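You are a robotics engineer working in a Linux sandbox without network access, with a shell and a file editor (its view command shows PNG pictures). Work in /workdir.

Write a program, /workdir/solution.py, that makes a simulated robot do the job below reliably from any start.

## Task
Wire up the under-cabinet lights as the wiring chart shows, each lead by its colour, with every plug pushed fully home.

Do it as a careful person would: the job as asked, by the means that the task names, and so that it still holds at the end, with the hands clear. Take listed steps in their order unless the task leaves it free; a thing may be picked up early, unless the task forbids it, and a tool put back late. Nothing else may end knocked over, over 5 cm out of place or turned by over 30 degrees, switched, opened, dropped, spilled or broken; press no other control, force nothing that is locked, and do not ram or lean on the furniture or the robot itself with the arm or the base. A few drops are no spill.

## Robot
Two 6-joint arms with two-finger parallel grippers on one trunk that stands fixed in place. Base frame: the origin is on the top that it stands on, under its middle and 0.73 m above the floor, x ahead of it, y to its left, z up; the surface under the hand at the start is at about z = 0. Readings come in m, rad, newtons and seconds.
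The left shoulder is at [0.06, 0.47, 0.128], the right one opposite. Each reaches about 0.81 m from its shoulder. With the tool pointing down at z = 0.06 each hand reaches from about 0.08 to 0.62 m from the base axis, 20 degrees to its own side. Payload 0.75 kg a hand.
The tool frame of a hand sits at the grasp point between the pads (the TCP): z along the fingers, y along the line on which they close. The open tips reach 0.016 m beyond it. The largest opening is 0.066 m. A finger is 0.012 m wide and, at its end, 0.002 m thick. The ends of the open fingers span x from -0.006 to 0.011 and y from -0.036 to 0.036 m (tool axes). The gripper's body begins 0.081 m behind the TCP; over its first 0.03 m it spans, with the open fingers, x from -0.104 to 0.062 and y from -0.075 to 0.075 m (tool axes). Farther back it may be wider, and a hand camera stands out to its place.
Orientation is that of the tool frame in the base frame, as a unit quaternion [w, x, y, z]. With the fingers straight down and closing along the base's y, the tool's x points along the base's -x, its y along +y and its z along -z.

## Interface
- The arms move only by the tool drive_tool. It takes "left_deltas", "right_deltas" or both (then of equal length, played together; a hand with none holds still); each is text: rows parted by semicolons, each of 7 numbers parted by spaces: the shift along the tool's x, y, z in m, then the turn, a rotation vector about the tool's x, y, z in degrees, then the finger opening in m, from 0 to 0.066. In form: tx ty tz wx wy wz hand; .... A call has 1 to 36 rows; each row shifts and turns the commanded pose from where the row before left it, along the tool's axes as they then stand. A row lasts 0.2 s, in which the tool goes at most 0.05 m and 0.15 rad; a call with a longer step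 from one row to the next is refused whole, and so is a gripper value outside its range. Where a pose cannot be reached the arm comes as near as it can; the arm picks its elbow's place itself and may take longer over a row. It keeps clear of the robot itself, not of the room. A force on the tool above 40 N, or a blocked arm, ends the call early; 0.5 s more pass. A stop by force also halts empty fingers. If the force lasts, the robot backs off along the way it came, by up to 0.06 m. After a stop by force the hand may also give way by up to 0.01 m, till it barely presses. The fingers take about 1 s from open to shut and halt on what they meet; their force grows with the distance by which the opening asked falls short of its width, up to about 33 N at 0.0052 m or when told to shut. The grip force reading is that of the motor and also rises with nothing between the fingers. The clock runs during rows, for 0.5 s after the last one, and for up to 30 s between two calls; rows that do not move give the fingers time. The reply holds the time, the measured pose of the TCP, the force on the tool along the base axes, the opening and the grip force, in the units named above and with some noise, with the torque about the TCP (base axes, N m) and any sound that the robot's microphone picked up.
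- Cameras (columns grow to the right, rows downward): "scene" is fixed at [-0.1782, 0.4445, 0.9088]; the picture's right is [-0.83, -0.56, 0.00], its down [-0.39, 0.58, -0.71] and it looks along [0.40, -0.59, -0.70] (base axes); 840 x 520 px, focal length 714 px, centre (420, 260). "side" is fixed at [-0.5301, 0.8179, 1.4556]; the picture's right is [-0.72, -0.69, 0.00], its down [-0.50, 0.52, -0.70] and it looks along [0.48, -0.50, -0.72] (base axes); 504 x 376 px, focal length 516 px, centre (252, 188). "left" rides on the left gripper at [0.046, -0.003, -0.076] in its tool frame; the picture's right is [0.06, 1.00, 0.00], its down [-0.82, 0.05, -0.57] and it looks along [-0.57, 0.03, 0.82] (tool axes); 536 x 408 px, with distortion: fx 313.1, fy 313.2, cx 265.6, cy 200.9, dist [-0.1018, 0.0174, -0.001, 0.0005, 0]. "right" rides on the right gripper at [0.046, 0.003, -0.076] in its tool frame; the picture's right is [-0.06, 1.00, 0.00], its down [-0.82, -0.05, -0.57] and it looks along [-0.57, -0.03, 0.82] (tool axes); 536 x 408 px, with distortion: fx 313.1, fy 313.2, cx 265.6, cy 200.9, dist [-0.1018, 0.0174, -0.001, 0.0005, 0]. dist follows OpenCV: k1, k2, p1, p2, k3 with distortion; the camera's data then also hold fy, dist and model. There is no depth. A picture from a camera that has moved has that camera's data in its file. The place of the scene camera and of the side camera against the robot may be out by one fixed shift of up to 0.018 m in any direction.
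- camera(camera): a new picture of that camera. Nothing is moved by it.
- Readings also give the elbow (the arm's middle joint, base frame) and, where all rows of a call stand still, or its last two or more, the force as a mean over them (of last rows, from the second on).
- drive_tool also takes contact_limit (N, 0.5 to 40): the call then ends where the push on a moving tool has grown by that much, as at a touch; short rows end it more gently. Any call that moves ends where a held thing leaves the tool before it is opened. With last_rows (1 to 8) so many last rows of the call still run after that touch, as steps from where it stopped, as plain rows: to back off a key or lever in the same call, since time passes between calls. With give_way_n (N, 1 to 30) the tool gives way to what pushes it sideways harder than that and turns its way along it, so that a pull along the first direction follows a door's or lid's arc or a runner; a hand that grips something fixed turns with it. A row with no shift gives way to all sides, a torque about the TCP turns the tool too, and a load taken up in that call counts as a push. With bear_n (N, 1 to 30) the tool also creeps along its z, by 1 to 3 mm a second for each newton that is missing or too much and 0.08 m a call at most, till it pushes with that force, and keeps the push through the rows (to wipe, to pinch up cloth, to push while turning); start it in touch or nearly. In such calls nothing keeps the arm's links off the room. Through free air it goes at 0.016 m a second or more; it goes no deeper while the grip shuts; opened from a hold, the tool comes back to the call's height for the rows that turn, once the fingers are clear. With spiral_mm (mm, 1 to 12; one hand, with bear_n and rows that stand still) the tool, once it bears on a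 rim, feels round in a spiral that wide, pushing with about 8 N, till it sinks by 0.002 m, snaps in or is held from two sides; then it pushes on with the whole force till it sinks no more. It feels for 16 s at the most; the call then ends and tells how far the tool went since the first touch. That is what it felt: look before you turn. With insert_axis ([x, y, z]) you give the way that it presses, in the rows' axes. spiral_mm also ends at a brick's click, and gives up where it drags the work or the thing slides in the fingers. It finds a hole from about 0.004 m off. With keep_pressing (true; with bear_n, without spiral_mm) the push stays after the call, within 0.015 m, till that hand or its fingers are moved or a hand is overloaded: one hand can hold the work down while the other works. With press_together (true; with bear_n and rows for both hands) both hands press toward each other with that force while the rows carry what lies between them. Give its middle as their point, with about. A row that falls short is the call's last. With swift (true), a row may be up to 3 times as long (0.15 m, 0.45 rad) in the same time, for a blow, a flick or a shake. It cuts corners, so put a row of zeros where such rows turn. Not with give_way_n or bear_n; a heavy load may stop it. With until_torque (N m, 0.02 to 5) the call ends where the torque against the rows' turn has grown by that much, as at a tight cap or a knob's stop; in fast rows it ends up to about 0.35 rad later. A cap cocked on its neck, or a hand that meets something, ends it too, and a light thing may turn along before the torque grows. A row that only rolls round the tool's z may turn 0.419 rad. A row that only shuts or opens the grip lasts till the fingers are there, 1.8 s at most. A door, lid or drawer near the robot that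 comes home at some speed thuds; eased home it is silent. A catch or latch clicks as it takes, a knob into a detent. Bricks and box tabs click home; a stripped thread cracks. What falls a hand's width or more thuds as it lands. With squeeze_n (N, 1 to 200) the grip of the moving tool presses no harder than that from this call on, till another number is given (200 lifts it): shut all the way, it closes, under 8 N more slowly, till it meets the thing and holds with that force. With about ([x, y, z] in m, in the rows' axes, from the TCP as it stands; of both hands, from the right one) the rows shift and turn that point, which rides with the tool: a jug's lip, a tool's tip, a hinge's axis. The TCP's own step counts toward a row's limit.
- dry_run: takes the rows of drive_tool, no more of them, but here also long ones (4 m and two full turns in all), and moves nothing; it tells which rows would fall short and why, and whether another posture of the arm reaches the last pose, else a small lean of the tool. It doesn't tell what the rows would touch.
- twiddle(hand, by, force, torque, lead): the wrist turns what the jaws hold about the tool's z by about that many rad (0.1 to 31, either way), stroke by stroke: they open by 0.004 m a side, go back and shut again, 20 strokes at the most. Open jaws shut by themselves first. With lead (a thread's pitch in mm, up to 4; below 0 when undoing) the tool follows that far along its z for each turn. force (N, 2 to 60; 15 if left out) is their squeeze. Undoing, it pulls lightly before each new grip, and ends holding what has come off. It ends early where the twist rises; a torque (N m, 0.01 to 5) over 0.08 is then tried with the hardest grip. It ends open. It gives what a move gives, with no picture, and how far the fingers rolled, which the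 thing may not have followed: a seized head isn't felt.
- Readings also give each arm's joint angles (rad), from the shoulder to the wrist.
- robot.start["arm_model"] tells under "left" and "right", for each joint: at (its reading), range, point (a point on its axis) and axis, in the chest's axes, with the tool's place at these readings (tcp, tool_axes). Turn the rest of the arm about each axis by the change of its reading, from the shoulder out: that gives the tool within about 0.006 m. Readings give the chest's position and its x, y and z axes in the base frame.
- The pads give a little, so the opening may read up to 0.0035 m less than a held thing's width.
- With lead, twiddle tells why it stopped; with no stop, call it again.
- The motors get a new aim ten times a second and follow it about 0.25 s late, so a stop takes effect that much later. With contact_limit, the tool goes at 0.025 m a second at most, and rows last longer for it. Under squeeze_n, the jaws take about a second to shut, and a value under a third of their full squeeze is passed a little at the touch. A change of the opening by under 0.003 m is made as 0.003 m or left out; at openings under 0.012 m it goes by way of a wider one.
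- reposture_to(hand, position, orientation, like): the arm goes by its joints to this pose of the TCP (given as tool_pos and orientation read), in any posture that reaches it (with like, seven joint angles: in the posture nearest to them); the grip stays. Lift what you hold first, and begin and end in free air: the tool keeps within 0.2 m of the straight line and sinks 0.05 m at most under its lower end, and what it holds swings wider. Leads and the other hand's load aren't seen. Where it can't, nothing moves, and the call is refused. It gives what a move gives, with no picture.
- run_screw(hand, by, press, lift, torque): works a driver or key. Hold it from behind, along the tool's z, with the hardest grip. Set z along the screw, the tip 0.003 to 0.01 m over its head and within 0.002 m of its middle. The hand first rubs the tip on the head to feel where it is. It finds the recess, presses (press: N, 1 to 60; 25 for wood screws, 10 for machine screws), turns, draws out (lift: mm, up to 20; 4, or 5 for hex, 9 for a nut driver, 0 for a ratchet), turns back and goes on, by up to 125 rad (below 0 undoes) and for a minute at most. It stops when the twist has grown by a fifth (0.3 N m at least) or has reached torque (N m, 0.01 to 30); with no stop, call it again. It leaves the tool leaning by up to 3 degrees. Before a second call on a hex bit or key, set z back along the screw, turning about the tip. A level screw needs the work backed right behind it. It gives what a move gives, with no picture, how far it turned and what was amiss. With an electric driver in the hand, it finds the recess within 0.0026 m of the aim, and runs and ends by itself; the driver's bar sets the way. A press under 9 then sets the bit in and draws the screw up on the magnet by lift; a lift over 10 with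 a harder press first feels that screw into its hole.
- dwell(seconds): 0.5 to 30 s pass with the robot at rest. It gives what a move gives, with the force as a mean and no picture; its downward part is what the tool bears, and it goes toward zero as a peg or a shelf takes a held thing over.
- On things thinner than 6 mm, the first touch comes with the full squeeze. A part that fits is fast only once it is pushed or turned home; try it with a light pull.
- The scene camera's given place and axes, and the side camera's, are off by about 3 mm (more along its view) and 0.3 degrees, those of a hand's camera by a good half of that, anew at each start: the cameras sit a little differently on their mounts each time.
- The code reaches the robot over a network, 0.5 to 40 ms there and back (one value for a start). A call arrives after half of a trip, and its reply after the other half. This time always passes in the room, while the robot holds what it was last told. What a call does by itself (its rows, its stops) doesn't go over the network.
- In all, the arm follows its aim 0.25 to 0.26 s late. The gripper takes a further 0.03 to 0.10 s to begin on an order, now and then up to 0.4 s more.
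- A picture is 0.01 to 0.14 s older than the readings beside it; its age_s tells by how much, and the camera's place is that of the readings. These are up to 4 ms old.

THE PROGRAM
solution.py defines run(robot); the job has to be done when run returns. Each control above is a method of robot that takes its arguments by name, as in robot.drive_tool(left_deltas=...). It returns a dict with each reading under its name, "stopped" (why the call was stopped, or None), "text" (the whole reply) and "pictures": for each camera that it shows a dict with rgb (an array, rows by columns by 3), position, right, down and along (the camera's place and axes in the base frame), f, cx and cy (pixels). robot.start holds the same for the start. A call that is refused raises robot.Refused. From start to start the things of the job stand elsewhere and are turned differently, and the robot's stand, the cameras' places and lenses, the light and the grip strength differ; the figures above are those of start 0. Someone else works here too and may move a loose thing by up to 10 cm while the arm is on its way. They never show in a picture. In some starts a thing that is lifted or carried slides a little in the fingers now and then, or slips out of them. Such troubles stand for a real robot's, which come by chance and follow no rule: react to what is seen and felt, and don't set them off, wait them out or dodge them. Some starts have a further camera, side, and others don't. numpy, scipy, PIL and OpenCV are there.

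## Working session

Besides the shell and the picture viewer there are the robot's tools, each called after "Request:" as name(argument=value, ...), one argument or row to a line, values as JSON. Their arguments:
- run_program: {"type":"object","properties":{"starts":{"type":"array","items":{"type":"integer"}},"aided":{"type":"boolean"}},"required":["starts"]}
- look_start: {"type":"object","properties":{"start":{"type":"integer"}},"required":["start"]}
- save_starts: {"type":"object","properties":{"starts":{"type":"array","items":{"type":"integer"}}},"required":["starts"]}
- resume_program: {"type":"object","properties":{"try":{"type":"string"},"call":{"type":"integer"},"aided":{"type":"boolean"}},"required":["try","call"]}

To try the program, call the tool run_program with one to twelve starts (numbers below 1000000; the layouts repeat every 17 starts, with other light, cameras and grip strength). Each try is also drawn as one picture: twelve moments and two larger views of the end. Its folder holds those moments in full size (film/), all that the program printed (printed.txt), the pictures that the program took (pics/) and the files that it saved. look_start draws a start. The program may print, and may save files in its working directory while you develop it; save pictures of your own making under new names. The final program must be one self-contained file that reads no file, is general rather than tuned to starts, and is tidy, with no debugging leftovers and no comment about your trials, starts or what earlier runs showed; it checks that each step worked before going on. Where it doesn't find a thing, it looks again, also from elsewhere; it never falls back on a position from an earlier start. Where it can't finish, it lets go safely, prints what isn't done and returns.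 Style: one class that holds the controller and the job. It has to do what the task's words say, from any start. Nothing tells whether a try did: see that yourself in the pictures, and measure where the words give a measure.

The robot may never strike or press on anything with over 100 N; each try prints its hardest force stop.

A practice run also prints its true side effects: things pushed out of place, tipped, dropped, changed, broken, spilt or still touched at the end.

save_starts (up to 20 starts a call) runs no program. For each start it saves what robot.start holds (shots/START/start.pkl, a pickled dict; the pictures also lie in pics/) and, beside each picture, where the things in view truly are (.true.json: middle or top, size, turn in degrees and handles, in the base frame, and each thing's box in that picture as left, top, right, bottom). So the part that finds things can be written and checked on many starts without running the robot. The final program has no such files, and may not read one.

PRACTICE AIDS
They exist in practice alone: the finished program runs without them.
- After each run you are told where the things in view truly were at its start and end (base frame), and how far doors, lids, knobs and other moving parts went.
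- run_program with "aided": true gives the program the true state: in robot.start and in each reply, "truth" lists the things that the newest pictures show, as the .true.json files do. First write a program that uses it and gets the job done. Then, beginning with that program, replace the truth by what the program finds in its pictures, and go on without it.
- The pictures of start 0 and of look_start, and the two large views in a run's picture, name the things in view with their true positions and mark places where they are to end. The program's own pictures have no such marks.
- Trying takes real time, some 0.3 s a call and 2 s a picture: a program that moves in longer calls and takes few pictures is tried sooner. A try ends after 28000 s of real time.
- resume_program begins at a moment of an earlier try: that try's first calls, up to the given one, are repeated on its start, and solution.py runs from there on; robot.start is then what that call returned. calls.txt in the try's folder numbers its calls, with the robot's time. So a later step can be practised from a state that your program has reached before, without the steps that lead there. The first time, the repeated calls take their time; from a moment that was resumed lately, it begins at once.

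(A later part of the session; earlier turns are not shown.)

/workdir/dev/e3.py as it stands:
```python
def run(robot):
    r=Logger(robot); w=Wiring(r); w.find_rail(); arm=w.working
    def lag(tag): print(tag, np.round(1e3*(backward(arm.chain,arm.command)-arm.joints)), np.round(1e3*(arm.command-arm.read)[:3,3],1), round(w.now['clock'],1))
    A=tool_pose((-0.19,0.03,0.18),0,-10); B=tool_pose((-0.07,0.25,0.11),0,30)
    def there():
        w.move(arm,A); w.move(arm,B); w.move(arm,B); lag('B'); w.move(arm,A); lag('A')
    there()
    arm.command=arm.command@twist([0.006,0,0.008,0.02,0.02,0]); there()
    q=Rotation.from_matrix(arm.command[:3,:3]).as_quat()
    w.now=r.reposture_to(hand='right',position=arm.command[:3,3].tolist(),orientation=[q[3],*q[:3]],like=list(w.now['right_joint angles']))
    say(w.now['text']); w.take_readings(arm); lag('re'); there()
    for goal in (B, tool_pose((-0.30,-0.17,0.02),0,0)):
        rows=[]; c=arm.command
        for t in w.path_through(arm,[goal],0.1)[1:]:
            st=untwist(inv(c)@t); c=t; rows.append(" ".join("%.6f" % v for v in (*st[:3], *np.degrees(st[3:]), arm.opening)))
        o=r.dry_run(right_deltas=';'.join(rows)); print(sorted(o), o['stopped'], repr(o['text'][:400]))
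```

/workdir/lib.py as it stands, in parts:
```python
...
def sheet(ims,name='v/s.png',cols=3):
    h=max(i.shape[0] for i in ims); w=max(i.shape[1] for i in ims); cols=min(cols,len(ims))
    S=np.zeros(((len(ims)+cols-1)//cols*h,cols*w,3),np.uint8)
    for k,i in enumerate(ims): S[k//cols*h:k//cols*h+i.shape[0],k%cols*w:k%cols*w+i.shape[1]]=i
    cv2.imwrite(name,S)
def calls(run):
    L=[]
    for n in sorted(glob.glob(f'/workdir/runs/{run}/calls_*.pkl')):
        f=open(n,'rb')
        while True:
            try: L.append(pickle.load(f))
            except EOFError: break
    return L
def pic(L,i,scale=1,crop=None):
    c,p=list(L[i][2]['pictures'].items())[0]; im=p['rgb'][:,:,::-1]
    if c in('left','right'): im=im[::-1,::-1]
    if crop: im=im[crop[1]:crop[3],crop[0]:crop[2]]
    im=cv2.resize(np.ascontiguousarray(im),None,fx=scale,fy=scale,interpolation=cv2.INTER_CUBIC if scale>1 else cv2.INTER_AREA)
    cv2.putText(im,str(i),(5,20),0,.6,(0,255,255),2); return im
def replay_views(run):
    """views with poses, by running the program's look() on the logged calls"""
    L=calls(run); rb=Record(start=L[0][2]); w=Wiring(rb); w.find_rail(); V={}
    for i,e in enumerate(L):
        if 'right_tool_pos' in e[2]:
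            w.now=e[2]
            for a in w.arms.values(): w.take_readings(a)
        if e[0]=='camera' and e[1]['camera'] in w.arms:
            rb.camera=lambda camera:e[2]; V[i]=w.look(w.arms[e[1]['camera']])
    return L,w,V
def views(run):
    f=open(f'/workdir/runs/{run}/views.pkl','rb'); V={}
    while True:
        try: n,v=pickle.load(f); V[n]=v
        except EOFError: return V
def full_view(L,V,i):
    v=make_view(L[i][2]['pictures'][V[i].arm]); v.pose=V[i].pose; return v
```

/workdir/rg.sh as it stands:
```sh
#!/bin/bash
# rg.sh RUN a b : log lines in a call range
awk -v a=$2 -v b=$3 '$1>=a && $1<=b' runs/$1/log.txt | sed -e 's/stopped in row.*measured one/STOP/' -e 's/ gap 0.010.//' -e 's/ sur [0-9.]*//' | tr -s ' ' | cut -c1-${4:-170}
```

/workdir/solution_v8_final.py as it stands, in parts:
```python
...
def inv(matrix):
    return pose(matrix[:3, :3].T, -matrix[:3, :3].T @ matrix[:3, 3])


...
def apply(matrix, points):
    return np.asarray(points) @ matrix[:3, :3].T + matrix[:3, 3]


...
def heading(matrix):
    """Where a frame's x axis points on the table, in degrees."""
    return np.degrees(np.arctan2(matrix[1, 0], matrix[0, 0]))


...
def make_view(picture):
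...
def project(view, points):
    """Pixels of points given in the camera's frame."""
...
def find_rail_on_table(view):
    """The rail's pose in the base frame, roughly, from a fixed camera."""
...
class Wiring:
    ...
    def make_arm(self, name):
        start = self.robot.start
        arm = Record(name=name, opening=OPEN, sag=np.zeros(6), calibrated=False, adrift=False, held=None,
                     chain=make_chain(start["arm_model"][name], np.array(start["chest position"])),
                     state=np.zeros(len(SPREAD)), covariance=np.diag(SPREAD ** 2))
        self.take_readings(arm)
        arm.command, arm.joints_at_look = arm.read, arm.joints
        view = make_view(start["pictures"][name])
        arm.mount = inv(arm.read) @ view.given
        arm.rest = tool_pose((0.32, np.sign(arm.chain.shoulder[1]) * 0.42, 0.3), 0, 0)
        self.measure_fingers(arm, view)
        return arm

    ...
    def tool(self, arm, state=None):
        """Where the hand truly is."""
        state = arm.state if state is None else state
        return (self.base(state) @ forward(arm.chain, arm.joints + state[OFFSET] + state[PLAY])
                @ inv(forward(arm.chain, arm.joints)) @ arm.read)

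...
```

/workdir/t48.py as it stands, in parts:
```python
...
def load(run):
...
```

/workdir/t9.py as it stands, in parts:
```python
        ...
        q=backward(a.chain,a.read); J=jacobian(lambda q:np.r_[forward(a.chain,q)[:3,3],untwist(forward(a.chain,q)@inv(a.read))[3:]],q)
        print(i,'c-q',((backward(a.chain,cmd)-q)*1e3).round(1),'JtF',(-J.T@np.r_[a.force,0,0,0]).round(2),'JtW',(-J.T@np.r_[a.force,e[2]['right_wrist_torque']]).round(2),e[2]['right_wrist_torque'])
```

```bash
cd /workdir; cat > t54.py <<'E'
import re,glob,numpy as np
rows=[];lays=[]
for f in sorted(glob.glob('runs/01[78]_*/log.txt')+glob.glob('runs/020*/log.txt')):
    L=open(f).read().split('\n')
    for i,l in enumerate(L):
        m=re.search(r'DRAW (\w+) .* \[(.*?)\] -> \[(.*?)\] (\w+)',l)
        if not m: continue
        s=np.array(m[2].split(),float); e=np.array(m[3].split(),float); seq=[]; lay=None
        for k in L[i+1:i+90]:
            if 'SURVEY' in k or 'DRAW' in k: break
            q=re.search(r'move . to \[(.*?)\] err \[(.*?)\] F \[(.*?)\]',k)
            if q:
                t,er,F=(np.array(x.split(),float) for x in q.groups())
                if np.abs(t[:2]-s[:2]).max()<.2 and t[2]<s[2]+13: seq.append((t[2]+er[2]-s[2],F[2]))
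                if np.abs(t[:2]-e[:2]).max()<.2 and abs(t[2]-e[2]-8)<.3: lay=(er[2],F[2])
        if seq: print(f[5:17],m[4][0],s[:2].round(),'touch %.1f F0 %.0f F1 %.0f Fmax %.0f n %d'%(seq[-1][0],seq[0][1],seq[1][1],max(x[1] for x in seq),len(seq)),'| lay',e[:2].round(),lay and 'err %.1f F %.0f'%lay)
E
python3 t54.py
```

```text
017_start154 r [-309.  -46.] touch 1.5 F0 3 F1 4 Fmax 16 n 6 | lay [-376.  -38.] err -1.5 F 4
017_start154 r [-197.  314.] touch 1.4 F0 1 F1 2 Fmax 12 n 8 | lay [-223.  341.] err 2.6 F 4
017_start154 r [-179.   64.] touch 1.0 F0 3 F1 4 Fmax 13 n 8 | lay [-147.  140.] err 1.3 F 3
017_start155 r [-210.   -3.] touch 0.4 F0 4 F1 3 Fmax 15 n 7 | lay [-395.  -56.] err -1.8 F 4
017_start155 r [-266.   69.] touch 0.4 F0 4 F1 3 Fmax 10 n 7 | lay [-413.   44.] err -1.9 F 4
017_start156 r [-226. -209.] touch 0.7 F0 4 F1 4 Fmax 22 n 7 | lay [-375.   37.] err -1.3 F 2
017_start156 r [-236. -111.] touch 1.2 F0 4 F1 4 Fmax 13 n 6 | lay [-377.  -56.] err -1.6 F 3
017_start156 l [-153.  312.] touch 1.3 F0 4 F1 4 Fmax 10 n 7 | lay [-223.  336.] err 2.1 F 4
017_start156 l [-226.  337.] touch 2.3 F0 4 F1 3 Fmax 10 n 5 | lay [-223.  336.] err 1.9 F 3
017_start156 l [-170.  297.] touch 1.8 F0 4 F1 3 Fmax 12 n 6 | lay [-165.  160.] err 1.5 F 4
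017_start159 r [-318.  -89.] touch 0.9 F0 3 F1 4 Fmax 16 n 6 | lay [-377.  -36.] err -1.1 F 4
017_start159 r [-251.   77.] touch 1.3 F0 2 F1 3 Fmax 14 n 7 | lay [-392.   54.] err -2.6 F 4
017_start159 r [-325. -106.] touch 1.2 F0 4 F1 4 Fmax 14 n 6 | lay [-395.  -76.] err -3.0 F 4
017_start159 r [-200.  214.] touch 0.8 F0 0 F1 1 Fmax 8 n 6 | lay [-295.  244.] err -0.5 F 4
017_start160 r [-227.  -80.] touch 1.6 F0 3 F1 3 Fmax 10 n 5 | lay [-377.  -56.] err -1.8 F 4
017_start160 r [-255.   68.] touch 1.5 F0 4 F1 3 Fmax 10 n 6 | lay [-241.  264.] err -0.2 F 4
017_start160 r [-78. 235.] touch 0.8 F0 3 F1 0 Fmax 8 n 10 | lay [-377.   44.] err -1.6 F 3
017_start160 r [-262.   -6.] touch 1.7 F0 4 F1 4 Fmax 11 n 6 | lay [-255.  -40.] err 0.0 F 4
017_start160 r [-182.  152.] touch 1.0 F0 4 F1 4 Fmax 14 n 8 | lay [-223.  136.] err 1.3 F 4
017_start162 r [-237. -111.] touch 1.6 F0 4 F1 4 Fmax 12 n 6 | lay [-392.   94.] err -2.1 F 4
017_start162 r [-248.  -44.] touch 1.2 F0 4 F1 3 Fmax 10 n 6 | lay [-377.  -16.] err -1.7 F 4
017_start162 r [-185.  -44.] touch 1.1 F0 4 F1 4 Fmax 13 n 6 | lay [-237. -100.] err 0.1 F 2
017_start162 r [-217.  254.] touch 2.7 F0 1 F1 3 Fmax 11 n 6 | lay [-223.  341.] err 1.1 F 3
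017_start162 r [-150.  151.] touch 0.9 F0 3 F1 4 Fmax 11 n 7 | lay [-223.  244.] err 1.2 F 3
017_start165 r [-242. -199.] touch 2.0 F0 4 F1 4 Fmax 14 n 5 | lay [-391.   77.] err -1.1 F 4
017_start165 r [-236.  -66.] touch 1.8 F0 4 F1 4 Fmax 16 n 6 | lay [-377.  -36.] err -1.8 F 4
017_start165 r [-218.  286.] touch 1.1 F0 1 F1 2 Fmax 9 n 9 | lay [-223.  341.] err 3.2 F 4
017_start169 r [-262.  -84.] touch 1.4 F0 5 F1 4 Fmax 18 n 6 | lay [-377.  -96.] err -1.8 F 5
017_start169 r [-215.   52.] touch 1.4 F0 3 F1 3 Fmax 12 n 6 | lay [-411.    1.] err -3.1 F 4
017_start169 r [-262.   49.] touch 1.8 F0 0 F1 3 Fmax 11 n 6 | lay [-231.  301.] err 0.8 F 3
017_start169 r [-261.  -19.] touch 1.7 F0 4 F1 3 Fmax 12 n 6 | lay [-237.   20.] err 1.2 F 3
017_start169 r [-145.   -3.] touch 1.3 F0 4 F1 4 Fmax 14 n 7 | lay [-213.   20.] err 0.1 F 4
017_start169 r [-244.  195.] touch 1.7 F0 3 F1 3 Fmax 13 n 8 | lay [-223.  136.] err 1.4 F 4
017_start202 r [-241. -211.] touch 1.1 F0 4 F1 4 Fmax 22 n 6 | lay [-375.  -43.] err -0.3 F 4
017_start202 r [-193.  137.] touch 1.2 F0 2 F1 5 Fmax 12 n 7 | lay [-377.   61.] err -2.0 F 4
017_start202 r [-141.   46.] touch 1.4 F0 4 F1 4 Fmax 14 n 7 | lay [-223.  156.] err 0.2 F 3
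017_start202 r [ -57. -148.] touch 1.5 F0 4 F1 4 Fmax 11 n 6 | lay [-163.  -80.] err 2.3 F 4
017_start202 r [-311.  -57.] touch 1.0 F0 5 F1 4 Fmax 21 n 7 | lay [-377.  -16.] err 0.4 F 4
017_start202 r [-285.  209.] touch 1.0 F0 3 F1 4 Fmax 13 n 8 | lay [-295.  264.] err -0.5 F 4
017_start202 r [-146.  208.] touch 0.6 F0 4 F1 4 Fmax 11 n 7 | lay [-147.  160.] err 2.8 F 3
017_start219 r [-241. -211.] touch 0.6 F0 4 F1 5 Fmax 13 n 6 | lay [-375.  -43.] err 1.7 F 4
017_start219 r [-192.  139.] touch 0.1 F0 4 F1 3 Fmax 11 n 7 | lay [-377.   24.] err -1.6 F 3
017_start219 r [-136.   39.] touch 0.4 F0 4 F1 4 Fmax 13 n 7 | lay [-223.  116.] err 2.8 F 2
017_start219 r [-257.  -69.] touch 0.1 F0 4 F1 4 Fmax 18 n 7 | lay [-237. -120.] err 1.5 F 5
017_start219 r [-285.  209.] touch -0.4 F0 4 F1 3 Fmax 13 n 8 | lay [-295.  224.] err 0.7 F 4
017_start236 r [-241. -211.] touch 0.8 F0 4 F1 4 Fmax 21 n 7 | lay [-375.  -43.] err -0.1 F 4
017_start236 r [-193.  137.] touch 0.7 F0 2 F1 3 Fmax 11 n 6 | lay [-377.   61.] err 1.4 F 4
017_start236 r [-141.   52.] touch 0.6 F0 4 F1 1 Fmax 13 n 7 | lay [-223.  164.] err 2.5 F 3
017_start236 r [ -55. -156.] touch 1.1 F0 4 F1 3 Fmax 15 n 7 | lay [-155.  -80.] err 2.2 F 4
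017_start236 r [-285.  209.] touch 0.8 F0 3 F1 3 Fmax 10 n 7 | lay [-295.  264.] err 1.6 F 5
017_start253 r [-241. -211.] touch 0.9 F0 5 F1 5 Fmax 13 n 6 | lay [-375.  -43.] err -0.9 F 5
017_start253 r [-193.  137.] touch 0.7 F0 1 F1 4 Fmax 12 n 7 | lay [-377.   61.] err -1.1 F 4
017_start253 r [ -49. -162.] touch 1.0 F0 3 F1 3 Fmax 10 n 6 | lay [-147. -180.] err 1.5 F 4
017_start253 r [-284.  208.] touch 0.2 F0 4 F1 3 Fmax 9 n 7 | lay [-259.  144.] err 1.0 F 4
018_start170 r [-316.  -37.] touch 0.8 F0 4 F1 4 Fmax 12 n 6 | lay [-376.  -38.] err -1.7 F 4
018_start170 r [-229.   -2.] touch 0.9 F0 3 F1 3 Fmax 13 n 7 | lay [-377.    4.] err -1.4 F 5
018_start170 r [-327.  -59.] touch 0.7 F0 4 F1 4 Fmax 16 n 7 | lay [-393.  -36.] err -0.3 F 5
018_start170 r [-255.  319.] touch 0.2 F0 3 F1 3 Fmax 11 n 7 | lay [-259.  124.] err 1.4 F 4
018_start172 r [-208.    3.] touch 0.6 F0 4 F1 4 Fmax 14 n 7 | lay [-383.  -34.] err -3.4 F 4
018_start172 r [-258.   83.] touch 1.1 F0 3 F1 4 Fmax 15 n 7 | lay [-376.   82.] err -5.3 F 3
018_start173 r [-233. -196.] touch 1.4 F0 4 F1 5 Fmax 15 n 6 | lay [-375.   37.] err 0.4 F 4
018_start173 r [-240.  -97.] touch 1.4 F0 4 F1 4 Fmax 13 n 6 | lay [-377.  -56.] err -0.1 F 4
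018_start173 r [-370.   23.] touch 2.1 F0 4 F1 4 Fmax 11 n 5 | lay [-374.   54.] err -0.7 F 4
018_start173 r [-375.   61.] touch 2.0 F0 4 F1 4 Fmax 17 n 7 | lay [-374.   54.] err -1.2 F 3
018_start173 l [-153.  324.] touch 1.0 F0 3 F1 4 Fmax 12 n 7 | lay [-223.  116.] err -0.5 F 4
018_start174 r [-330.  -91.] touch 1.3 F0 4 F1 4 Fmax 20 n 7 | lay [-376.  -38.] err -2.7 F 4
018_start174 r [-271.   10.] touch 1.9 F0 3 F1 4 Fmax 10 n 5 | lay [-377.   24.] err -2.0 F 3
018_start174 r [-327.  -63.] touch 1.7 F0 4 F1 5 Fmax 11 n 5 | lay [-385.  -36.] err -0.1 F 4
018_start174 r [-150.  238.] touch 1.6 F0 3 F1 4 Fmax 12 n 8 | lay [-295.  224.] err -0.0 F 4
018_start175 r [-226.  -91.] touch 0.8 F0 4 F1 4 Fmax 16 n 7 | lay [-377.  -36.] err -0.9 F 4
018_start175 r [-251.  103.] touch 1.0 F0 1 F1 3 Fmax 11 n 6 | lay [-377.   61.] err 1.1 F 4
018_start175 r [-195.  333.] touch 1.0 F0 -0 F1 4 Fmax 8 n 9 | lay [-223.  341.] err 2.0 F 4
018_start175 r [-226.  342.] touch 0.9 F0 0 F1 2 Fmax 10 n 9 | lay [-223.  341.] err 1.1 F 3
018_start175 r [-225.  340.] touch 1.4 F0 0 F1 2 Fmax 9 n 7 | lay [-223.  341.] err 1.4 F 4
018_start178 r [-207.   16.] touch 1.4 F0 4 F1 4 Fmax 11 n 6 | lay [-377.  -36.] err -3.6 F 3
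018_start178 r [-251.   82.] touch 1.3 F0 2 F1 4 Fmax 18 n 8 | lay [-377.   61.] err -2.6 F 3
018_start178 l [-152.  340.] touch 0.9 F0 4 F1 3 Fmax 9 n 6 | lay [-285.  169.] err -0.4 F 4
018_start179 r [-242. -103.] touch 1.5 F0 4 F1 3 Fmax 14 n 6 | lay [-392.   94.] err -0.8 F 5
018_start179 r [-253.  -30.] touch 1.0 F0 4 F1 4 Fmax 14 n 6 | lay [-377.  -36.] err -0.8 F 3
018_start179 r [-390.   91.] touch 1.7 F0 3 F1 3 Fmax 10 n 5 | lay [-374.   74.] err 0.5 F 3
018_start179 r [-377.   80.] touch 1.3 F0 4 F1 4 Fmax 16 n 8 | lay [-375.   77.] err 0.6 F 2
018_start179 r [-218.  265.] touch 1.3 F0 1 F1 1 Fmax 10 n 6 | lay [-313.  141.] err 0.4 F 4
018_start180 r [-335.  -78.] touch 1.2 F0 4 F1 4 Fmax 11 n 5 | lay [-376.  -38.] err -2.2 F 4
018_start180 r [-247.  175.] touch 1.4 F0 3 F1 3 Fmax 14 n 7 | lay [-264.  195.] err -0.9 F 3
018_start180 r [-234.  283.] touch 1.9 F0 1 F1 2 Fmax 12 n 7 | lay [-223.  341.] err 0.0 F 2
018_start180 r [-226.  342.] touch 1.6 F0 1 F1 3 Fmax 13 n 9 | lay [-223.  341.] err 0.7 F 3
018_start180 r [-226.  341.] touch 1.6 F0 0 F1 1 Fmax 8 n 5 | lay [-223.  341.] err 2.2 F 3
018_start181 r [-232.  -40.] touch 0.7 F0 3 F1 4 Fmax 13 n 6 | lay [-394.   22.] err -4.2 F 4
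018_start181 r [-248.   68.] touch 1.0 F0 3 F1 4 Fmax 10 n 6 | lay [-377.   44.] err 0.4 F 3
018_start181 r [-320.  -49.] touch 0.6 F0 4 F1 4 Fmax 20 n 8 | lay [-377.  -36.] err 1.9 F 4
018_start183 r [-196.  -54.] touch 1.5 F0 4 F1 4 Fmax 12 n 6 | lay [-376.  -38.] err -1.6 F 5
018_start183 r [-214.   27.] touch 1.0 F0 3 F1 3 Fmax 15 n 7 | lay [-377.    4.] err -2.0 F 4
018_start183 r [-259.  109.] touch 1.4 F0 3 F1 2 Fmax 11 n 6 | lay [-223.  184.] err -0.2 F 4
018_start183 r [-325.  -79.] touch 1.8 F0 3 F1 2 Fmax 14 n 5 | lay [-377.  -36.] err 0.5 F 4
018_start183 r [-172.  264.] touch 1.2 F0 0 F1 2 Fmax 11 n 7 | lay [-223.  341.] err 3.6 F 3
018_start183 r [-224.  345.] touch 2.0 F0 0 F1 -2 Fmax 5 n 6 | lay [-223.  341.] err -1.1 F 2
018_start183 r [-227.  342.] touch 1.9 F0 1 F1 4 Fmax 9 n 9 | lay [-223.  341.] err -0.1 F 3
018_start184 r [-226.  -65.] touch 1.4 F0 3 F1 3 Fmax 13 n 6 | lay [-376.  -18.] err -3.7 F 4
018_start184 r [-210.   39.] touch 1.0 F0 3 F1 3 Fmax 11 n 6 | lay [-377.   24.] err -2.1 F 4
018_start184 r [-167.  175.] touch 1.3 F0 3 F1 2 Fmax 12 n 7 | lay [-295.  244.] err 0.1 F 3
018_start184 r [-282.  228.] touch 1.7 F0 1 F1 3 Fmax 10 n 6 | lay [-313.  181.] err -0.1 F 4
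018_start270 r [-249. -170.] touch 0.7 F0 4 F1 4 Fmax 12 n 6 | lay [-390.    9.] err -3.6 F 3
018_start270 r [-191.  139.] touch 1.0 F0 2 F1 1 Fmax 10 n 7 | lay [-385.   61.] err -2.3 F 4
018_start270 r [-141.   47.] touch 0.8 F0 5 F1 5 Fmax 11 n 6 | lay [-223.  341.] err 2.4 F 3
018_start270 r [-238.  -92.] touch 0.6 F0 4 F1 4 Fmax 15 n 6 | lay [-287.  -76.] err 1.5 F 5
018_start270 r [-372.  -33.] touch 1.8 F0 3 F1 5 Fmax 18 n 8 | lay [-390.  -51.] err 1.1 F 6
018_start270 r [-285.  222.] touch 0.7 F0 4 F1 4 Fmax 11 n 7 | lay [-223.  144.] err 1.3 F 4
018_start270 r [-226.  139.] touch 0.5 F0 4 F1 3 Fmax 14 n 7 | lay [-223.  144.] err 1.8 F 4
020_start100 r [-316.  -79.] touch 1.3 F0 4 F1 4 Fmax 10 n 6 | lay [-377.  -36.] err 0.4 F 3
020_start100 r [-256.   87.] touch 1.5 F0 3 F1 5 Fmax 12 n 6 | lay [-398.   54.] err -2.5 F 4
020_start100 r [-200.  228.] touch 0.9 F0 3 F1 4 Fmax 10 n 8 | lay [-295.  224.] err 0.9 F 3
020_start101 r [-334.  -76.] touch 8.7 F0 4 F1 25 Fmax 25 n 2 | lay [-376.  -38.] None
020_start101 r [-307.  -63.] touch 6.8 F0 4 F1 17 Fmax 28 n 3 | lay [-405.  -44.] None
020_start101 r [-331.  -97.] touch 5.6 F0 3 F1 7 Fmax 14 n 3 | lay [-411.  -34.] err 0.6 F 4
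020_start101 r [-232.  286.] touch 1.8 F0 3 F1 2 Fmax 8 n 8 | lay [-295.  244.] err 5.9 F 5
020_start101 l [-287.  233.] touch 2.1 F0 2 F1 3 Fmax 9 n 6 | lay [-310.  206.] err -0.3 F 4
```

```bash
cd /workdir; cat > t55.py <<'E'
from lib import *
run='020_start1013'
L=calls(run); V=views(run)
I=[i for i in list(range(17,48))+list(range(186,196)) if L[i][0]=='camera']
print(I)
ims=[]
for i in I:
    if i in V and V[i].tool[0,3]<-0.24:
        v=full_view(L,V,i); im=np.ascontiguousarray(L[i][2]['pictures']['right']['rgb'][:,:,::-1])
        for p in ((-0.334,-0.0759,0.002),(-0.3069,-0.0627,0.002),(-0.3306,-0.0971,0.002)):
            cv2.circle(im,tuple(project(v,apply(inv(v.pose),np.array(p))).round().astype(int).tolist()),4,(255,0,255),1)
        im=np.ascontiguousarray(im[::-1,::-1]); cv2.putText(im,str(i),(5,20),0,.6,(0,255,255),2); ims.append(cv2.resize(im,None,fx=.75,fy=.75))
sheet(ims[:6],cols=3)
for f in sorted(glob.glob(f'runs/{run}/state_*.pkl'),key=lambda s:int(s.split('_')[-1][:-4]))[:8]:
    a=pickle.load(open(f,'rb'))['arms']['right']; s=a.state
    print(f[-12:],s[:3]*1e3,np.degrees(s[3:10]).round(1),(s[10:13]*1e3).round(1),np.degrees(s[13:]).round(1))
print(L[0][2]['chest position'],L[0][2]['chest axes'])
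for k in (25,26,27,28,49,50,51,52,53): print(k,L[k][2]['right_tool_pos'],L[k][2]['right_joint angles'],L[k][2]['right_wrist_torque'])
E
python3 t55.py
```

```text
[17, 19, 21, 23, 31, 33, 35, 37, 39, 41, 43, 186, 188, 190, 192, 194]
/state_7.pkl [-416.8651  237.041     1.903 ] [ 0.8 -0.4 -0.6 -0.9  0.4  7.3  0.6] [-1.  -0.8 -2.9] [ 0.1 -0.1  0.1 -0.  -0.  -0.   0.   0.   0. ]
state_28.pkl [-453.8582  230.1907    5.9884] [ 0.9  0.   1.1 -1.3 -1.6  1.5  2.6] [-1.2  0.  -2.9] [ 0.6 -0.   0.1  0.  -0.2  0.1  0.3 -0.   0.1]
state_75.pkl [-455.7906  231.5406    5.723 ] [ 0.8  0.   1.  -0.8 -1.9  0.8  2.5] [-1.3 -0.  -2.9] [ 0.6  0.   0.1  0.  -0.1  0.1  0.2  0.   0.1]
tate_132.pkl [-456.9187  232.3116    5.7087] [ 0.8  0.1  0.8 -0.3 -2.1  0.3  2.5] [-1.3 -0.1 -2.9] [ 0.5  0.   0.1 -0.  -0.   0.3  0.  -0.1  0.1]
tate_180.pkl [-456.7873  232.9289    5.943 ] [ 0.7  0.1  0.8 -0.1 -2.2  0.2  2.5] [-1.3 -0.2 -2.9] [ 0.5  0.   0.1 -0.  -0.   0.2 -0.1  0.   0. ]
tate_224.pkl [-456.8137  233.132     5.766 ] [ 0.7  0.1  0.7 -0.1 -2.2  0.1  2.5] [-1.3 -0.2 -2.9] [ 0.5  0.   0.1 -0.  -0.1  0.   0.1 -0.   0. ]
tate_273.pkl [-456.9865  233.016     5.7841] [ 0.7  0.1  0.7  0.  -2.2 -0.   2.5] [-1.3 -0.3 -3. ] [ 0.4  0.   0.1 -0.  -0.   0.2  0.  -0.1  0.1]
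tate_331.pkl [-457.0093  233.1239    5.7187] [ 0.7  0.1  0.7  0.  -2.2 -0.   2.4] [-1.2 -0.3 -3. ] [ 0.4  0.   0.1 -0.1  0.   0.1 -0.1  0.  -0. ]
[0.0001, 0.0001, 0.128] [[1.0, -0.0002, 0.0], [0.0002, 1.0, 0.0], [0.0, 0.0, 1.0]]
25 [0.1129, -0.3069, 0.0484] [1.241, -0.447, 0.0, 2.646, 0.017, 0.922, 0.279] [-0.16, 0.11, -0.06]
26 [0.1119, -0.3073, 0.0215] [1.248, -0.354, 0.0, 2.697, 0.017, 0.782, 0.304] [-0.19, 0.09, 0.04]
27 [0.1121, -0.3066, 0.0174] [1.246, -0.337, 0.0, 2.702, 0.021, 0.757, 0.29] [-0.27, 0.5, 0.2]
28 [0.1122, -0.3065, 0.0175] [1.243, -0.339, 0.0, 2.704, 0.024, 0.756, 0.278] [0.12, 0.03, 0.11]
49 [0.139, -0.2944, 0.0508] [1.126, -0.368, 0.0, 2.578, 0.028, 0.911, 0.955] [-0.15, 0.05, 0.06]
50 [0.1407, -0.2945, 0.0234] [1.114, -0.278, 0.0, 2.623, 0.037, 0.778, 0.939] [-0.17, 0.12, -0.03]
51 [0.1424, -0.2942, 0.0173] [1.117, -0.253, 0.0, 2.63, 0.023, 0.745, 0.953] [-0.46, 0.22, -0.03]
52 [0.1424, -0.294, 0.0173] [1.112, -0.253, 0.0, 2.63, 0.03, 0.745, 0.942] [-0.85, 0.22, 0.0]
53 [0.1438, -0.3028, 0.0174] [1.101, -0.257, 0.0, 2.634, 0.005, 0.777, 0.935] [-0.04, 0.42, 0.14]
```

View /workdir/v/s.png

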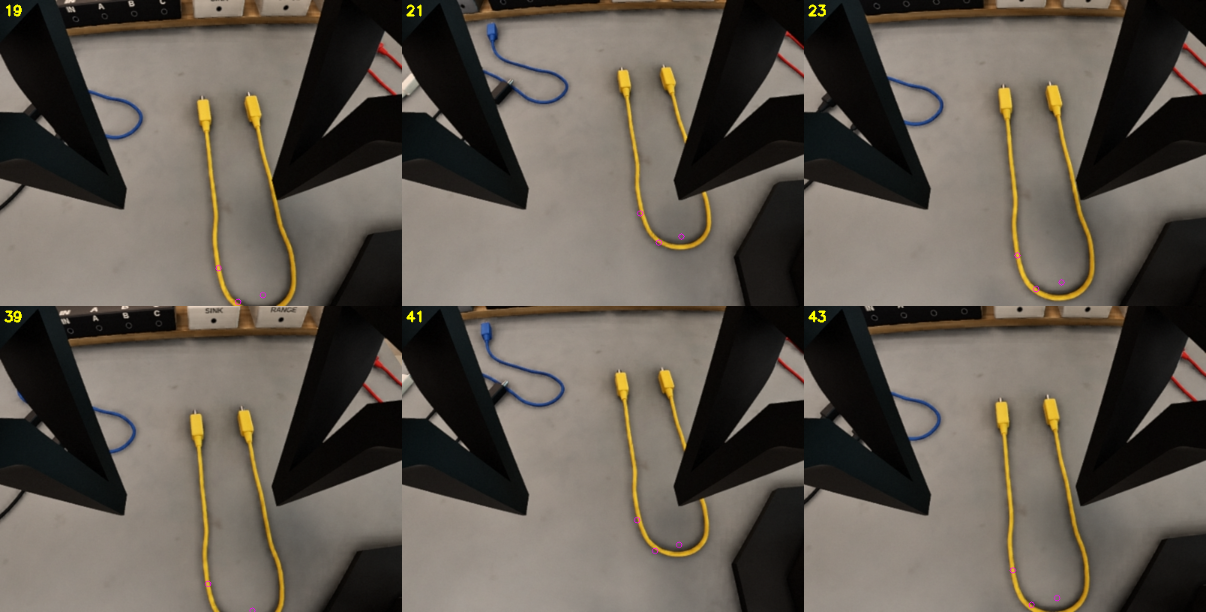

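```bash
cd /workdir; cat > t56.py <<'E'
from lib import *
for run in sorted(glob.glob('runs/01[78]_*')+glob.glob('runs/020*')):
    F=sorted(glob.glob(f'{run}/state_*.pkl'),key=lambda s:int(s.split('_')[-1][:-4]))
    s=pickle.load(open(F[-1],'rb'))['arms']['right'].state; s1=pickle.load(open(F[1],'rb'))['arms']['right'].state
    print(run[5:],'z %.1f -> %.1f'%(s1[2]*1e3,s[2]*1e3),np.degrees(s[3:10]).round(1),(s[10:13]*1e3).round(1),np.degrees(s[13:16]).round(1))
E
python3 t56.py; ./rg.sh 020_start1013 0 24 150
```

```text
017_start154 z 0.9 -> 1.9 [-0.1 -0.2  0.3  0.   0.8  2.9 -5.5] [ 1.4  0.7 -0.7] [-0.1  0.   0.1]
017_start155 z 0.8 -> 0.7 [-0.3 -0.2 -0.1  0.1  1.7  1.6 -0.1] [-0.8 -1.6  1.9] [ 0.3  0.  -0. ]
017_start156 z 0.5 -> 1.2 [ 0.7  0.4  0.3 -0.2 -3.6 -0.3  1. ] [-0.9  1.  -0.9] [ 0.2 -0.2  0. ]
017_start159 z 0.9 -> 1.3 [ 0.5 -0.3  0.2  0.  -0.8  1.  -1. ] [-0.5  0.8 -1.8] [ 0.2 -0.  -0.1]
017_start160 z 1.3 -> 1.6 [ 0.8  0.1 -0.   0.3 -2.6  1.3  0.2] [-0.3  0.8 -2.7] [ 0.2 -0.1 -0. ]
017_start162 z 1.0 -> 1.8 [-0.9 -0.1 -0.2  0.3  3.5 -0.6 -0.9] [ 3.1 -1.2 -4.1] [ 0.2  0.1 -0.1]
017_start165 z 2.4 -> 2.8 [ 0.9 -0.1  0.6 -0.1 -2.9  0.9 -1.7] [0.9 0.  1.2] [ 0.2 -0.  -0. ]
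017_start169 z 0.6 -> 1.4 [-0.1  0.1  0.1  0.  -0.4 -3.6  2.6] [0.6 1.  0.5] [-0.  -0.2  0.2]
017_start202 z 0.8 -> 0.4 [ 0.4 -0.1 -0.1 -0.2 -0.5 -0.4 -1.3] [ 2.7  1.8 -1.2] [ 0.3 -0.1 -0.2]
017_start219 z 0.4 -> -1.2 [ 0.4 -0.   0.  -0.4 -0.5 -0.2 -1.2] [-0.6  0.3 -2.3] [ 0.3  0.1 -0. ]
017_start236 z 0.3 -> -0.0 [ 0.3  0.  -0.1 -0.2 -0.5 -0.5 -1.4] [-0.2 -0.4 -1. ] [ 0.5 -0.  -0. ]
017_start253 z 0.5 -> 0.1 [ 0.3 -0.   0.1 -0.3 -0.5 -0.3 -1.3] [-0.7 -1.7 -3.6] [ 0.2 -0.  -0. ]
018_start170 z 1.1 -> 1.2 [ 0.9  0.1  0.   0.1 -3.3  0.3  0.7] [-1.3  1.4 -0.3] [ 0.3 -0.2  0.1]
018_start172 z 0.8 -> 1.0 [-0.2 -0.2 -0.1  0.1  1.7  1.6 -0.2] [1.1 1.2 2.3] [0.3 0.  0.2]
018_start173 z 0.9 -> 1.2 [ 1.   0.   0.3 -0.2 -3.5 -0.2  0.8] [2.  3.3 0.6] [ 0.3 -0.2 -0.2]
018_start174 z 0.9 -> 1.4 [ 0.2 -0.2  0.4 -0.2  0.1  2.5 -1.7] [-2.  -2.  -0.5] [0.  0.  0.3]
018_start175 z 1.1 -> 1.8 [-0.5 -0.2 -0.1  0.2  2.7 -0.7  2. ] [-1.6 -1.3  1.2] [ 0.4 -0.1 -0.1]
018_start178 z 1.2 -> 1.9 [-0.6 -0.3  0.1 -0.   3.   0.3  2.1] [-1.  -0.4 -2.3] [ 0.4 -0.   0. ]
018_start179 z 1.0 -> 1.7 [-0.8 -0.2 -0.1  0.2  3.5 -0.5 -0.9] [-0.7 -1.   0.6] [ 0.1 -0.1  0.1]
018_start180 z 1.1 -> 2.2 [ 0.2  0.3  0.2  0.3 -2.  -0.3  2. ] [-0.  -0.3  0. ] [ 0.  -0.1  0.1]
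018_start181 z 0.5 -> 0.3 [-0.8 -0.3 -0.2  0.   4.2  1.2 -0.3] [-1.1 -1.5 -0.3] [ 0.1 -0.   0.2]
018_start183 z 1.1 -> 1.8 [ 1.3  0.1  0.4 -0.  -5.   0.3 -0.3] [ 1.9 -1.6  2. ] [ 0.1 -0.   0.1]
018_start184 z 0.7 -> 1.7 [-0.2 -0.2  0.2 -0.   1.   0.8  3.7] [-0.1 -1.4 -0.6] [-0.  -0.1 -0.1]
018_start270 z 0.5 -> 0.4 [ 0.3 -0.  -0.1 -0.1 -0.5 -0.5 -1.4] [1.7 1.1 2.2] [ 0.6 -0.2 -0.1]
020_start1009 z 0.9 -> 1.4 [ 0.   0.1  0.2  0.1 -0.8  0.9 -1.1] [-0.2  0.2  3.3] [ 0.1 -0.  -0.1]
020_start1013 z 6.0 -> 5.7 [ 0.7  0.   0.7  0.1 -2.1 -0.2  2.4] [-1.1 -0.5 -3.1] [ 0.3 -0.1  0.1]
1 move l to [320.0 420.0 300.0] err [-0.6 0.4 0.3] F [ 1.4 0.9 -4.5] gap 0.0660 sag [-0.8 3.3 -2.3 1.9 2.4 -2.8]
2 move r to [-80.0 -100.0 220.0] err [1.0 -0.9 -2.8] F [0.3 1.2 3.9] gap 0.0660 sag [3.2 -5.8 1.7 -2.5 -2.5 -0.6]
3 look r 1 sh 0.77 sup 185
4 move r to [-80.0 140.0 220.0] err [-0.5 0.8 -3.4] F [-5.9 -8.8 -3.9] gap 0.0660 sag [-0.3 -13.1 5.1 3.1 -8.6 0.0]
5 look r 0 sh 0.22 sup 78
6 move r to [-70.0 30.0 110.0] err [-1.0 -1.7 2.3] F [ 4.9 7.4 -1.4] gap 0.0660 sag [0.2 -4.2 -1.5 5.3 -4.4 -4.7]
7 look r 0 sh 0.09 sup 11
8 move r to [-190.0 30.0 180.0] err [1.0 0.1 -2.5] F [-3.5 -4.4 -3.4] gap 0.0660 sag [2.8 -7.8 -3.1 3.4 -1.7 -2.3]
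9 look r 1 sh 0.50 sup 248
10 move r to [-190.0 180.0 180.0] err [-0.3 -0.6 -2.2] F [-4.3 -9.4 -3.5] gap 0.0660 sag [0.6 -9.9 -4.1 8.3 -3.0 -1.9]
11 look r 1 sh 0.63 sup 238
12 move r to [-199.5 300.2 177.3] err [-1.5 1.0 -1.1] F [ -6.6 -16.3 -5.3] gap 0.0660 sag [-0.9 -18.2 4.9 7.0 -11.8 -3.3]
13 look r 1 sh 0.75 sup 139
14 move r to [-190.0 -120.0 180.0] err [-0.1 1.4 3.1] F [5.9 4.1 2.9] gap 0.0660 sag [-4.1 -9.2 1.2 6.8 -2.8 -4.8]
15 look r 1 sh 0.69 sup 226
16 move r to [-163.3 -274.3 180.0] err [-1.8 0.6 -4.1] F [-5.4 2.1 -2. ] gap 0.0660 sag [3.0 -8.7 -7.8 -1.8 3.7 4.2]
17 look r 1 sh 0.67 sup 128
17 SURVEY bla(-134,125,-33)0.80 bla(-160,84,-33)0.75 blu(-40,117,12)0.89 blu(-51,166,12)0.85 red(-50,-304,33)0.87 red(-76,-258,33)0.86 whi(-112,255,-2
17 CHOOSE red (-76,-258,33) splitter A
18 move r to [-264.7 -54.2 130.0] err [0.5 -0.4 -0.3] F [-2.5 -3.9 -1.5] gap 0.0660 sag [-0.0 -9.1 -7.5 3.8 3.9 1.1]
19 look r 1 sh 0.65 sup 251
20 move r to [-314.7 -30.4 130.0] err [0.3 0.6 4.7] F [2.4 4.2 1.2] gap 0.0660 sag [-1.6 -0.1 -4.2 6.0 1.1 -2.6]
21 look r 1 sh 0.68 sup 110
22 move r to [-274.5 -48.9 130.0] err [0.0 -2.1 -3.1] F [-4.1 -3.4 -1.5] gap 0.0660 sag [2.0 -3.6 -8.3 5.9 2.2 -1.8]
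23 look r 1 sh 0.66 sup 185
24 DRAW yellow (-155,-60,3) cable 243 ideal 191 [-334.0 -75.9 16.0] -> [-375.9 -37.6 16.0] right tilt 0 [3.7 0.0 10.0] cost 0.1 crowd 0.1
```

```bash
cd /workdir; cat > t57.py <<'E'
from lib import *
import itertools
def first_calls(run,n=8):
    f=open(f'/workdir/runs/{run}/calls_000.pkl','rb'); return [pickle.load(f) for _ in range(n)]
if __name__=='__main__':
  for run in sorted(glob.glob('runs/01[5678]_*')+glob.glob('runs/020*')):
    run=run[5:]
    if not os.path.exists(f'runs/{run}/calls_000.pkl'): continue
    L=first_calls(run); out=[]
    for name,p in L[0][2]['pictures'].items():
        if name in('left','right'): continue
        r,sc=find_rail_on_table(make_view(p)); out.append('%s (%.0f %.0f %.1f) %.2f'%(name,r[0,3]*1e3,r[1,3]*1e3,heading(r),sc))
    looks=[l.split('look r')[1] for l in open(f'runs/{run}/log.txt').read().split('\n')[:14] if 'look r' in l][:3]
    print(run,' '.join(out),'|',looks)
E
python3 t57.py
```

```text
015_start134 scene (473 -245 -0.0) 0.66 side (469 -245 1.0) 0.61 | [' 1 sh 0.82 sup 250 sur 1.2 so 3', ' 1 sh 0.89 sup 371 sur 0.7 so 6', ' 1 sh 0.84 sup 281 sur 0.8 so 6']
015_start139 scene (469 -190 -0.0) 0.72 side (442 -180 1.0) 0.80 | [' 1 sh 0.84 sup 365 sur 1.3 so 6', ' 1 sh 0.86 sup 382 sur 1.2 so 7', ' 1 sh 0.85 sup 278 sur 0.6 so 6']
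015_start142 scene (473 -200 -0.0) 0.68 side (469 -165 0.0) 0.67 | [' 1 sh 0.89 sup 274 sur 1.4 so 4', ' 1 sh 0.91 sup 354 sur 0.5 so 6', ' 1 sh 0.86 sup 276 sur 0.6 so 6']
015_start148 scene (469 -260 1.0) 0.68 side (461 -245 -0.0) 0.67 | [' 1 sh 0.86 sup 266 sur 2.1 so 3', ' 1 sh 0.89 sup 378 sur 1.8 so 7', ' 1 sh 0.86 sup 278 sur 1.2 so 6']
015_start151 scene (469 -245 -0.0) 0.72 side (461 -225 -0.0) 0.61 | [' 1 sh 0.89 sup 285 sur 1.1 so 4', ' 1 sh 0.92 sup 361 sur 0.7 so 6', ' 1 sh 0.85 sup 280 sur 1.0 so 6']
015_start152 scene (480 -195 1.0) 0.69 side (458 -175 0.0) 0.76 | [' 1 sh 0.80 sup 346 sur 1.2 so 6', ' 1 sh 0.88 sup 368 sur 1.0 so 6', ' 1 sh 0.86 sup 287 sur 1.3 so 6']
015_start168 scene (465 -250 -0.0) 0.72 side (458 -235 0.0) 0.73 | [' 1 sh 0.83 sup 340 sur 0.5 so 5', ' 1 sh 0.92 sup 368 sur 0.7 so 6', ' 1 sh 0.84 sup 281 sur 0.8 so 6']
015_start185 scene (476 -250 1.0) 0.69 side (431 -240 -0.0) 0.73 | [' 1 sh 0.85 sup 352 sur 1.2 so 6', ' 1 sh 0.85 sup 380 sur 0.8 so 7', ' 1 sh 0.83 sup 281 sur 0.5 so 6']
016_start134 scene (473 -245 -0.0) 0.66 side (469 -245 1.0) 0.61 | [' 1 sh 0.83 sup 281 sur 1.2 so 4', ' 1 sh 0.88 sup 368 sur 0.7 so 6', ' 1 sh 0.83 sup 282 sur 1.0 so 6']
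016_start139 scene (469 -190 -0.0) 0.72 side (442 -180 1.0) 0.80 | [' 1 sh 0.85 sup 363 sur 1.2 so 6', ' 1 sh 0.88 sup 386 sur 1.3 so 7', ' 1 sh 0.83 sup 277 sur 0.5 so 6']
016_start152 scene (480 -195 1.0) 0.69 side (458 -175 0.0) 0.76 | [' 1 sh 0.79 sup 348 sur 1.2 so 6', ' 1 sh 0.87 sup 368 sur 0.8 so 6', ' 1 sh 0.87 sup 289 sur 1.0 so 6']
017_start154 scene (465 -245 -0.0) 0.76 side (454 -230 -1.0) 0.75 | [' 1 sh 0.87 sup 255 sur 2.1 so 3', ' 1 sh 0.81 sup 346 sur 1.1 so 6', ' 1 sh 0.84 sup 282 sur 0.8 so 6']
017_start155 scene (457 -245 -0.0) 0.72 side (476 -245 1.0) 0.64 | [' 1 sh 0.82 sup 255 sur 1.3 so 3', ' 1 sh 0.81 sup 342 sur 0.6 so 6', ' 1 sh 0.89 sup 283 sur 0.9 so 6']
017_start156 scene (454 -185 1.0) 0.74 side (491 225 10.0) 0.46 | [' 1 sh 0.87 sup 301 sur 1.0 so 4', ' 1 sh 0.82 sup 307 sur 1.4 so 5', ' 1 sh 0.88 sup 278 sur 0.7 so 6']
017_start159 scene (465 -175 -0.0) 0.66 side (457 -190 -2.0) 0.71 | [' 1 sh 0.90 sup 329 sur 0.6 so 5', ' 1 sh 0.88 sup 371 sur 1.1 so 6', ' 1 sh 0.86 sup 283 sur 0.6 so 6']
017_start160 scene (457 -235 0.0) 0.73 side (458 -240 0.0) 0.63 | [' 1 sh 0.78 sup 272 sur 0.9 so 4', ' 1 sh 0.82 sup 339 sur 0.6 so 6', ' 1 sh 0.83 sup 280 sur 0.9 so 6']
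017_start162 scene (469 -245 1.0) 0.69 side (461 -240 0.0) 0.66 | [' 1 sh 0.83 sup 255 sur 1.9 so 3', ' 1 sh 0.87 sup 349 sur 0.9 so 6', ' 1 sh 0.85 sup 278 sur 1.0 so 6']
017_start165 scene (472 -235 0.0) 0.75 side (458 -245 2.0) 0.51 | [' 1 sh 0.79 sup 241 sur 2.0 so 2', ' 1 sh 0.92 sup 386 sur 2.2 so 7', ' 1 sh 0.88 sup 281 sur 2.2 so 6']
017_start169 scene (469 -195 1.0) 0.68 side (476 -200 0.0) 0.56 | [' 1 sh 0.86 sup 219 sur 1.3 so 2', ' 1 sh 0.83 sup 253 sur 1.1 so 3', ' 1 sh 0.85 sup 275 sur 0.7 so 6']
017_start202 scene (472 -235 0.0) 0.70 side (214 140 -27.0) 0.54 | [' 1 sh 0.86 sup 252 sur 0.9 so 3', ' 1 sh 0.91 sup 290 sur 0.6 so 4', ' 1 sh 0.84 sup 275 sur 0.7 so 6']
017_start219 scene (469 -245 -0.0) 0.72 side (461 -240 -0.0) 0.69 | [' 1 sh 0.88 sup 289 sur 1.1 so 4', ' 1 sh 0.91 sup 371 sur 0.8 so 6', ' 1 sh 0.85 sup 290 sur 0.7 so 6']
017_start236 scene (461 -240 -0.0) 0.71 side (461 -245 1.0) 0.60 | [' 1 sh 0.85 sup 302 sur 0.7 so 4', ' 1 sh 0.90 sup 403 sur 0.6 so 7', ' 1 sh 0.86 sup 282 sur 0.5 so 6']
017_start253 scene (469 -265 1.0) 0.63 side (469 -245 -0.0) 0.64 | [' 1 sh 0.83 sup 286 sur 1.1 so 4', ' 1 sh 0.91 sup 402 sur 0.7 so 7', ' 1 sh 0.85 sup 284 sur 0.7 so 6']
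018_start170 scene (461 -235 -0.0) 0.74 side (473 -245 -0.0) 0.68 | [' 1 sh 0.86 sup 309 sur 1.0', ' 1 sh 0.81 sup 344 sur 0.8', ' 1 sh 0.88 sup 283 sur 1.2']
018_start172 scene (476 -265 0.0) 0.64 side (469 -245 -0.0) 0.69 | [' 1 sh 0.89 sup 245 sur 1.6', ' 1 sh 0.80 sup 273 sur 0.6', ' 1 sh 0.89 sup 280 sur 0.9']
018_start173 scene (472 -190 0.0) 0.77 side (296 290 -23.0) 0.77 | [' 1 sh 0.82 sup 279 sur 1.3', ' 1 sh 0.88 sup 282 sur 1.0', ' 1 sh 0.89 sup 279 sur 0.8']
018_start174 scene (473 -245 0.0) 0.73 side (473 -235 0.0) 0.66 | [' 1 sh 0.93 sup 226 sur 1.6', ' 1 sh 0.79 sup 280 sur 0.6', ' 1 sh 0.85 sup 277 sur 0.5']
018_start175 scene (465 -240 -0.0) 0.74 side (472 -245 0.0) 0.72 | [' 1 sh 0.88 sup 313 sur 1.4', ' 1 sh 0.90 sup 376 sur 0.7', ' 1 sh 0.88 sup 284 sur 1.0']
018_start178 scene (225 235 -19.0) 0.58 side (469 -250 -0.0) 0.67 | [' 1 sh 0.91 sup 291 sur 1.9', ' 1 sh 0.91 sup 371 sur 0.8', ' 1 sh 0.87 sup 282 sur 0.9']
018_start179 scene (480 -240 1.0) 0.70 side (473 -250 1.0) 0.60 | [' 1 sh 0.77 sup 253 sur 2.0', ' 1 sh 0.87 sup 352 sur 0.6', ' 1 sh 0.82 sup 273 sur 0.9']
018_start180 scene (461 -235 -0.0) 0.64 side (450 -235 1.0) 0.69 | [' 1 sh 0.79 sup 336 sur 0.5', ' 1 sh 0.77 sup 325 sur 1.1', ' 1 sh 0.88 sup 274 sur 1.2']
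018_start181 scene (461 -240 0.0) 0.74 side (465 -245 -0.0) 0.69 | [' 1 sh 0.89 sup 305 sur 1.6', ' 1 sh 0.88 sup 368 sur 1.3', ' 1 sh 0.83 sup 276 sur 0.5']
018_start183 scene (465 -245 0.0) 0.71 side (450 -245 -1.0) 0.77 | [' 1 sh 0.85 sup 320 sur 1.5', ' 1 sh 0.86 sup 319 sur 0.8', ' 1 sh 0.84 sup 279 sur 1.0']
018_start184 scene (465 -240 -0.0) 0.70 side (473 -250 -0.0) 0.67 | [' 1 sh 0.85 sup 320 sur 1.4', ' 1 sh 0.79 sup 341 sur 0.5', ' 1 sh 0.86 sup 278 sur 0.5']
018_start270 scene (484 -240 1.0) 0.68 side (469 -245 -0.0) 0.65 | [' 1 sh 0.86 sup 295 sur 1.6', ' 1 sh 0.89 sup 351 sur 0.9', ' 1 sh 0.83 sup 274 sur 0.7']
020_start1009 scene (473 -200 -0.0) 0.68 side (454 -185 1.0) 0.78 | [' 1 sh 0.82 sup 295 sur 0.7', ' 1 sh 0.86 sup 381 sur 0.6', ' 1 sh 0.84 sup 282 sur 0.5']
020_start1013 scene (484 -255 1.0) 0.74 side (484 -255 -0.0) 0.62 | [' 1 sh 0.77 sup 185 sur 4.6', ' 0 sh 0.22 sup 78 sur 2.9', ' 0 sh 0.09 sup 11 sur 0.5']
```

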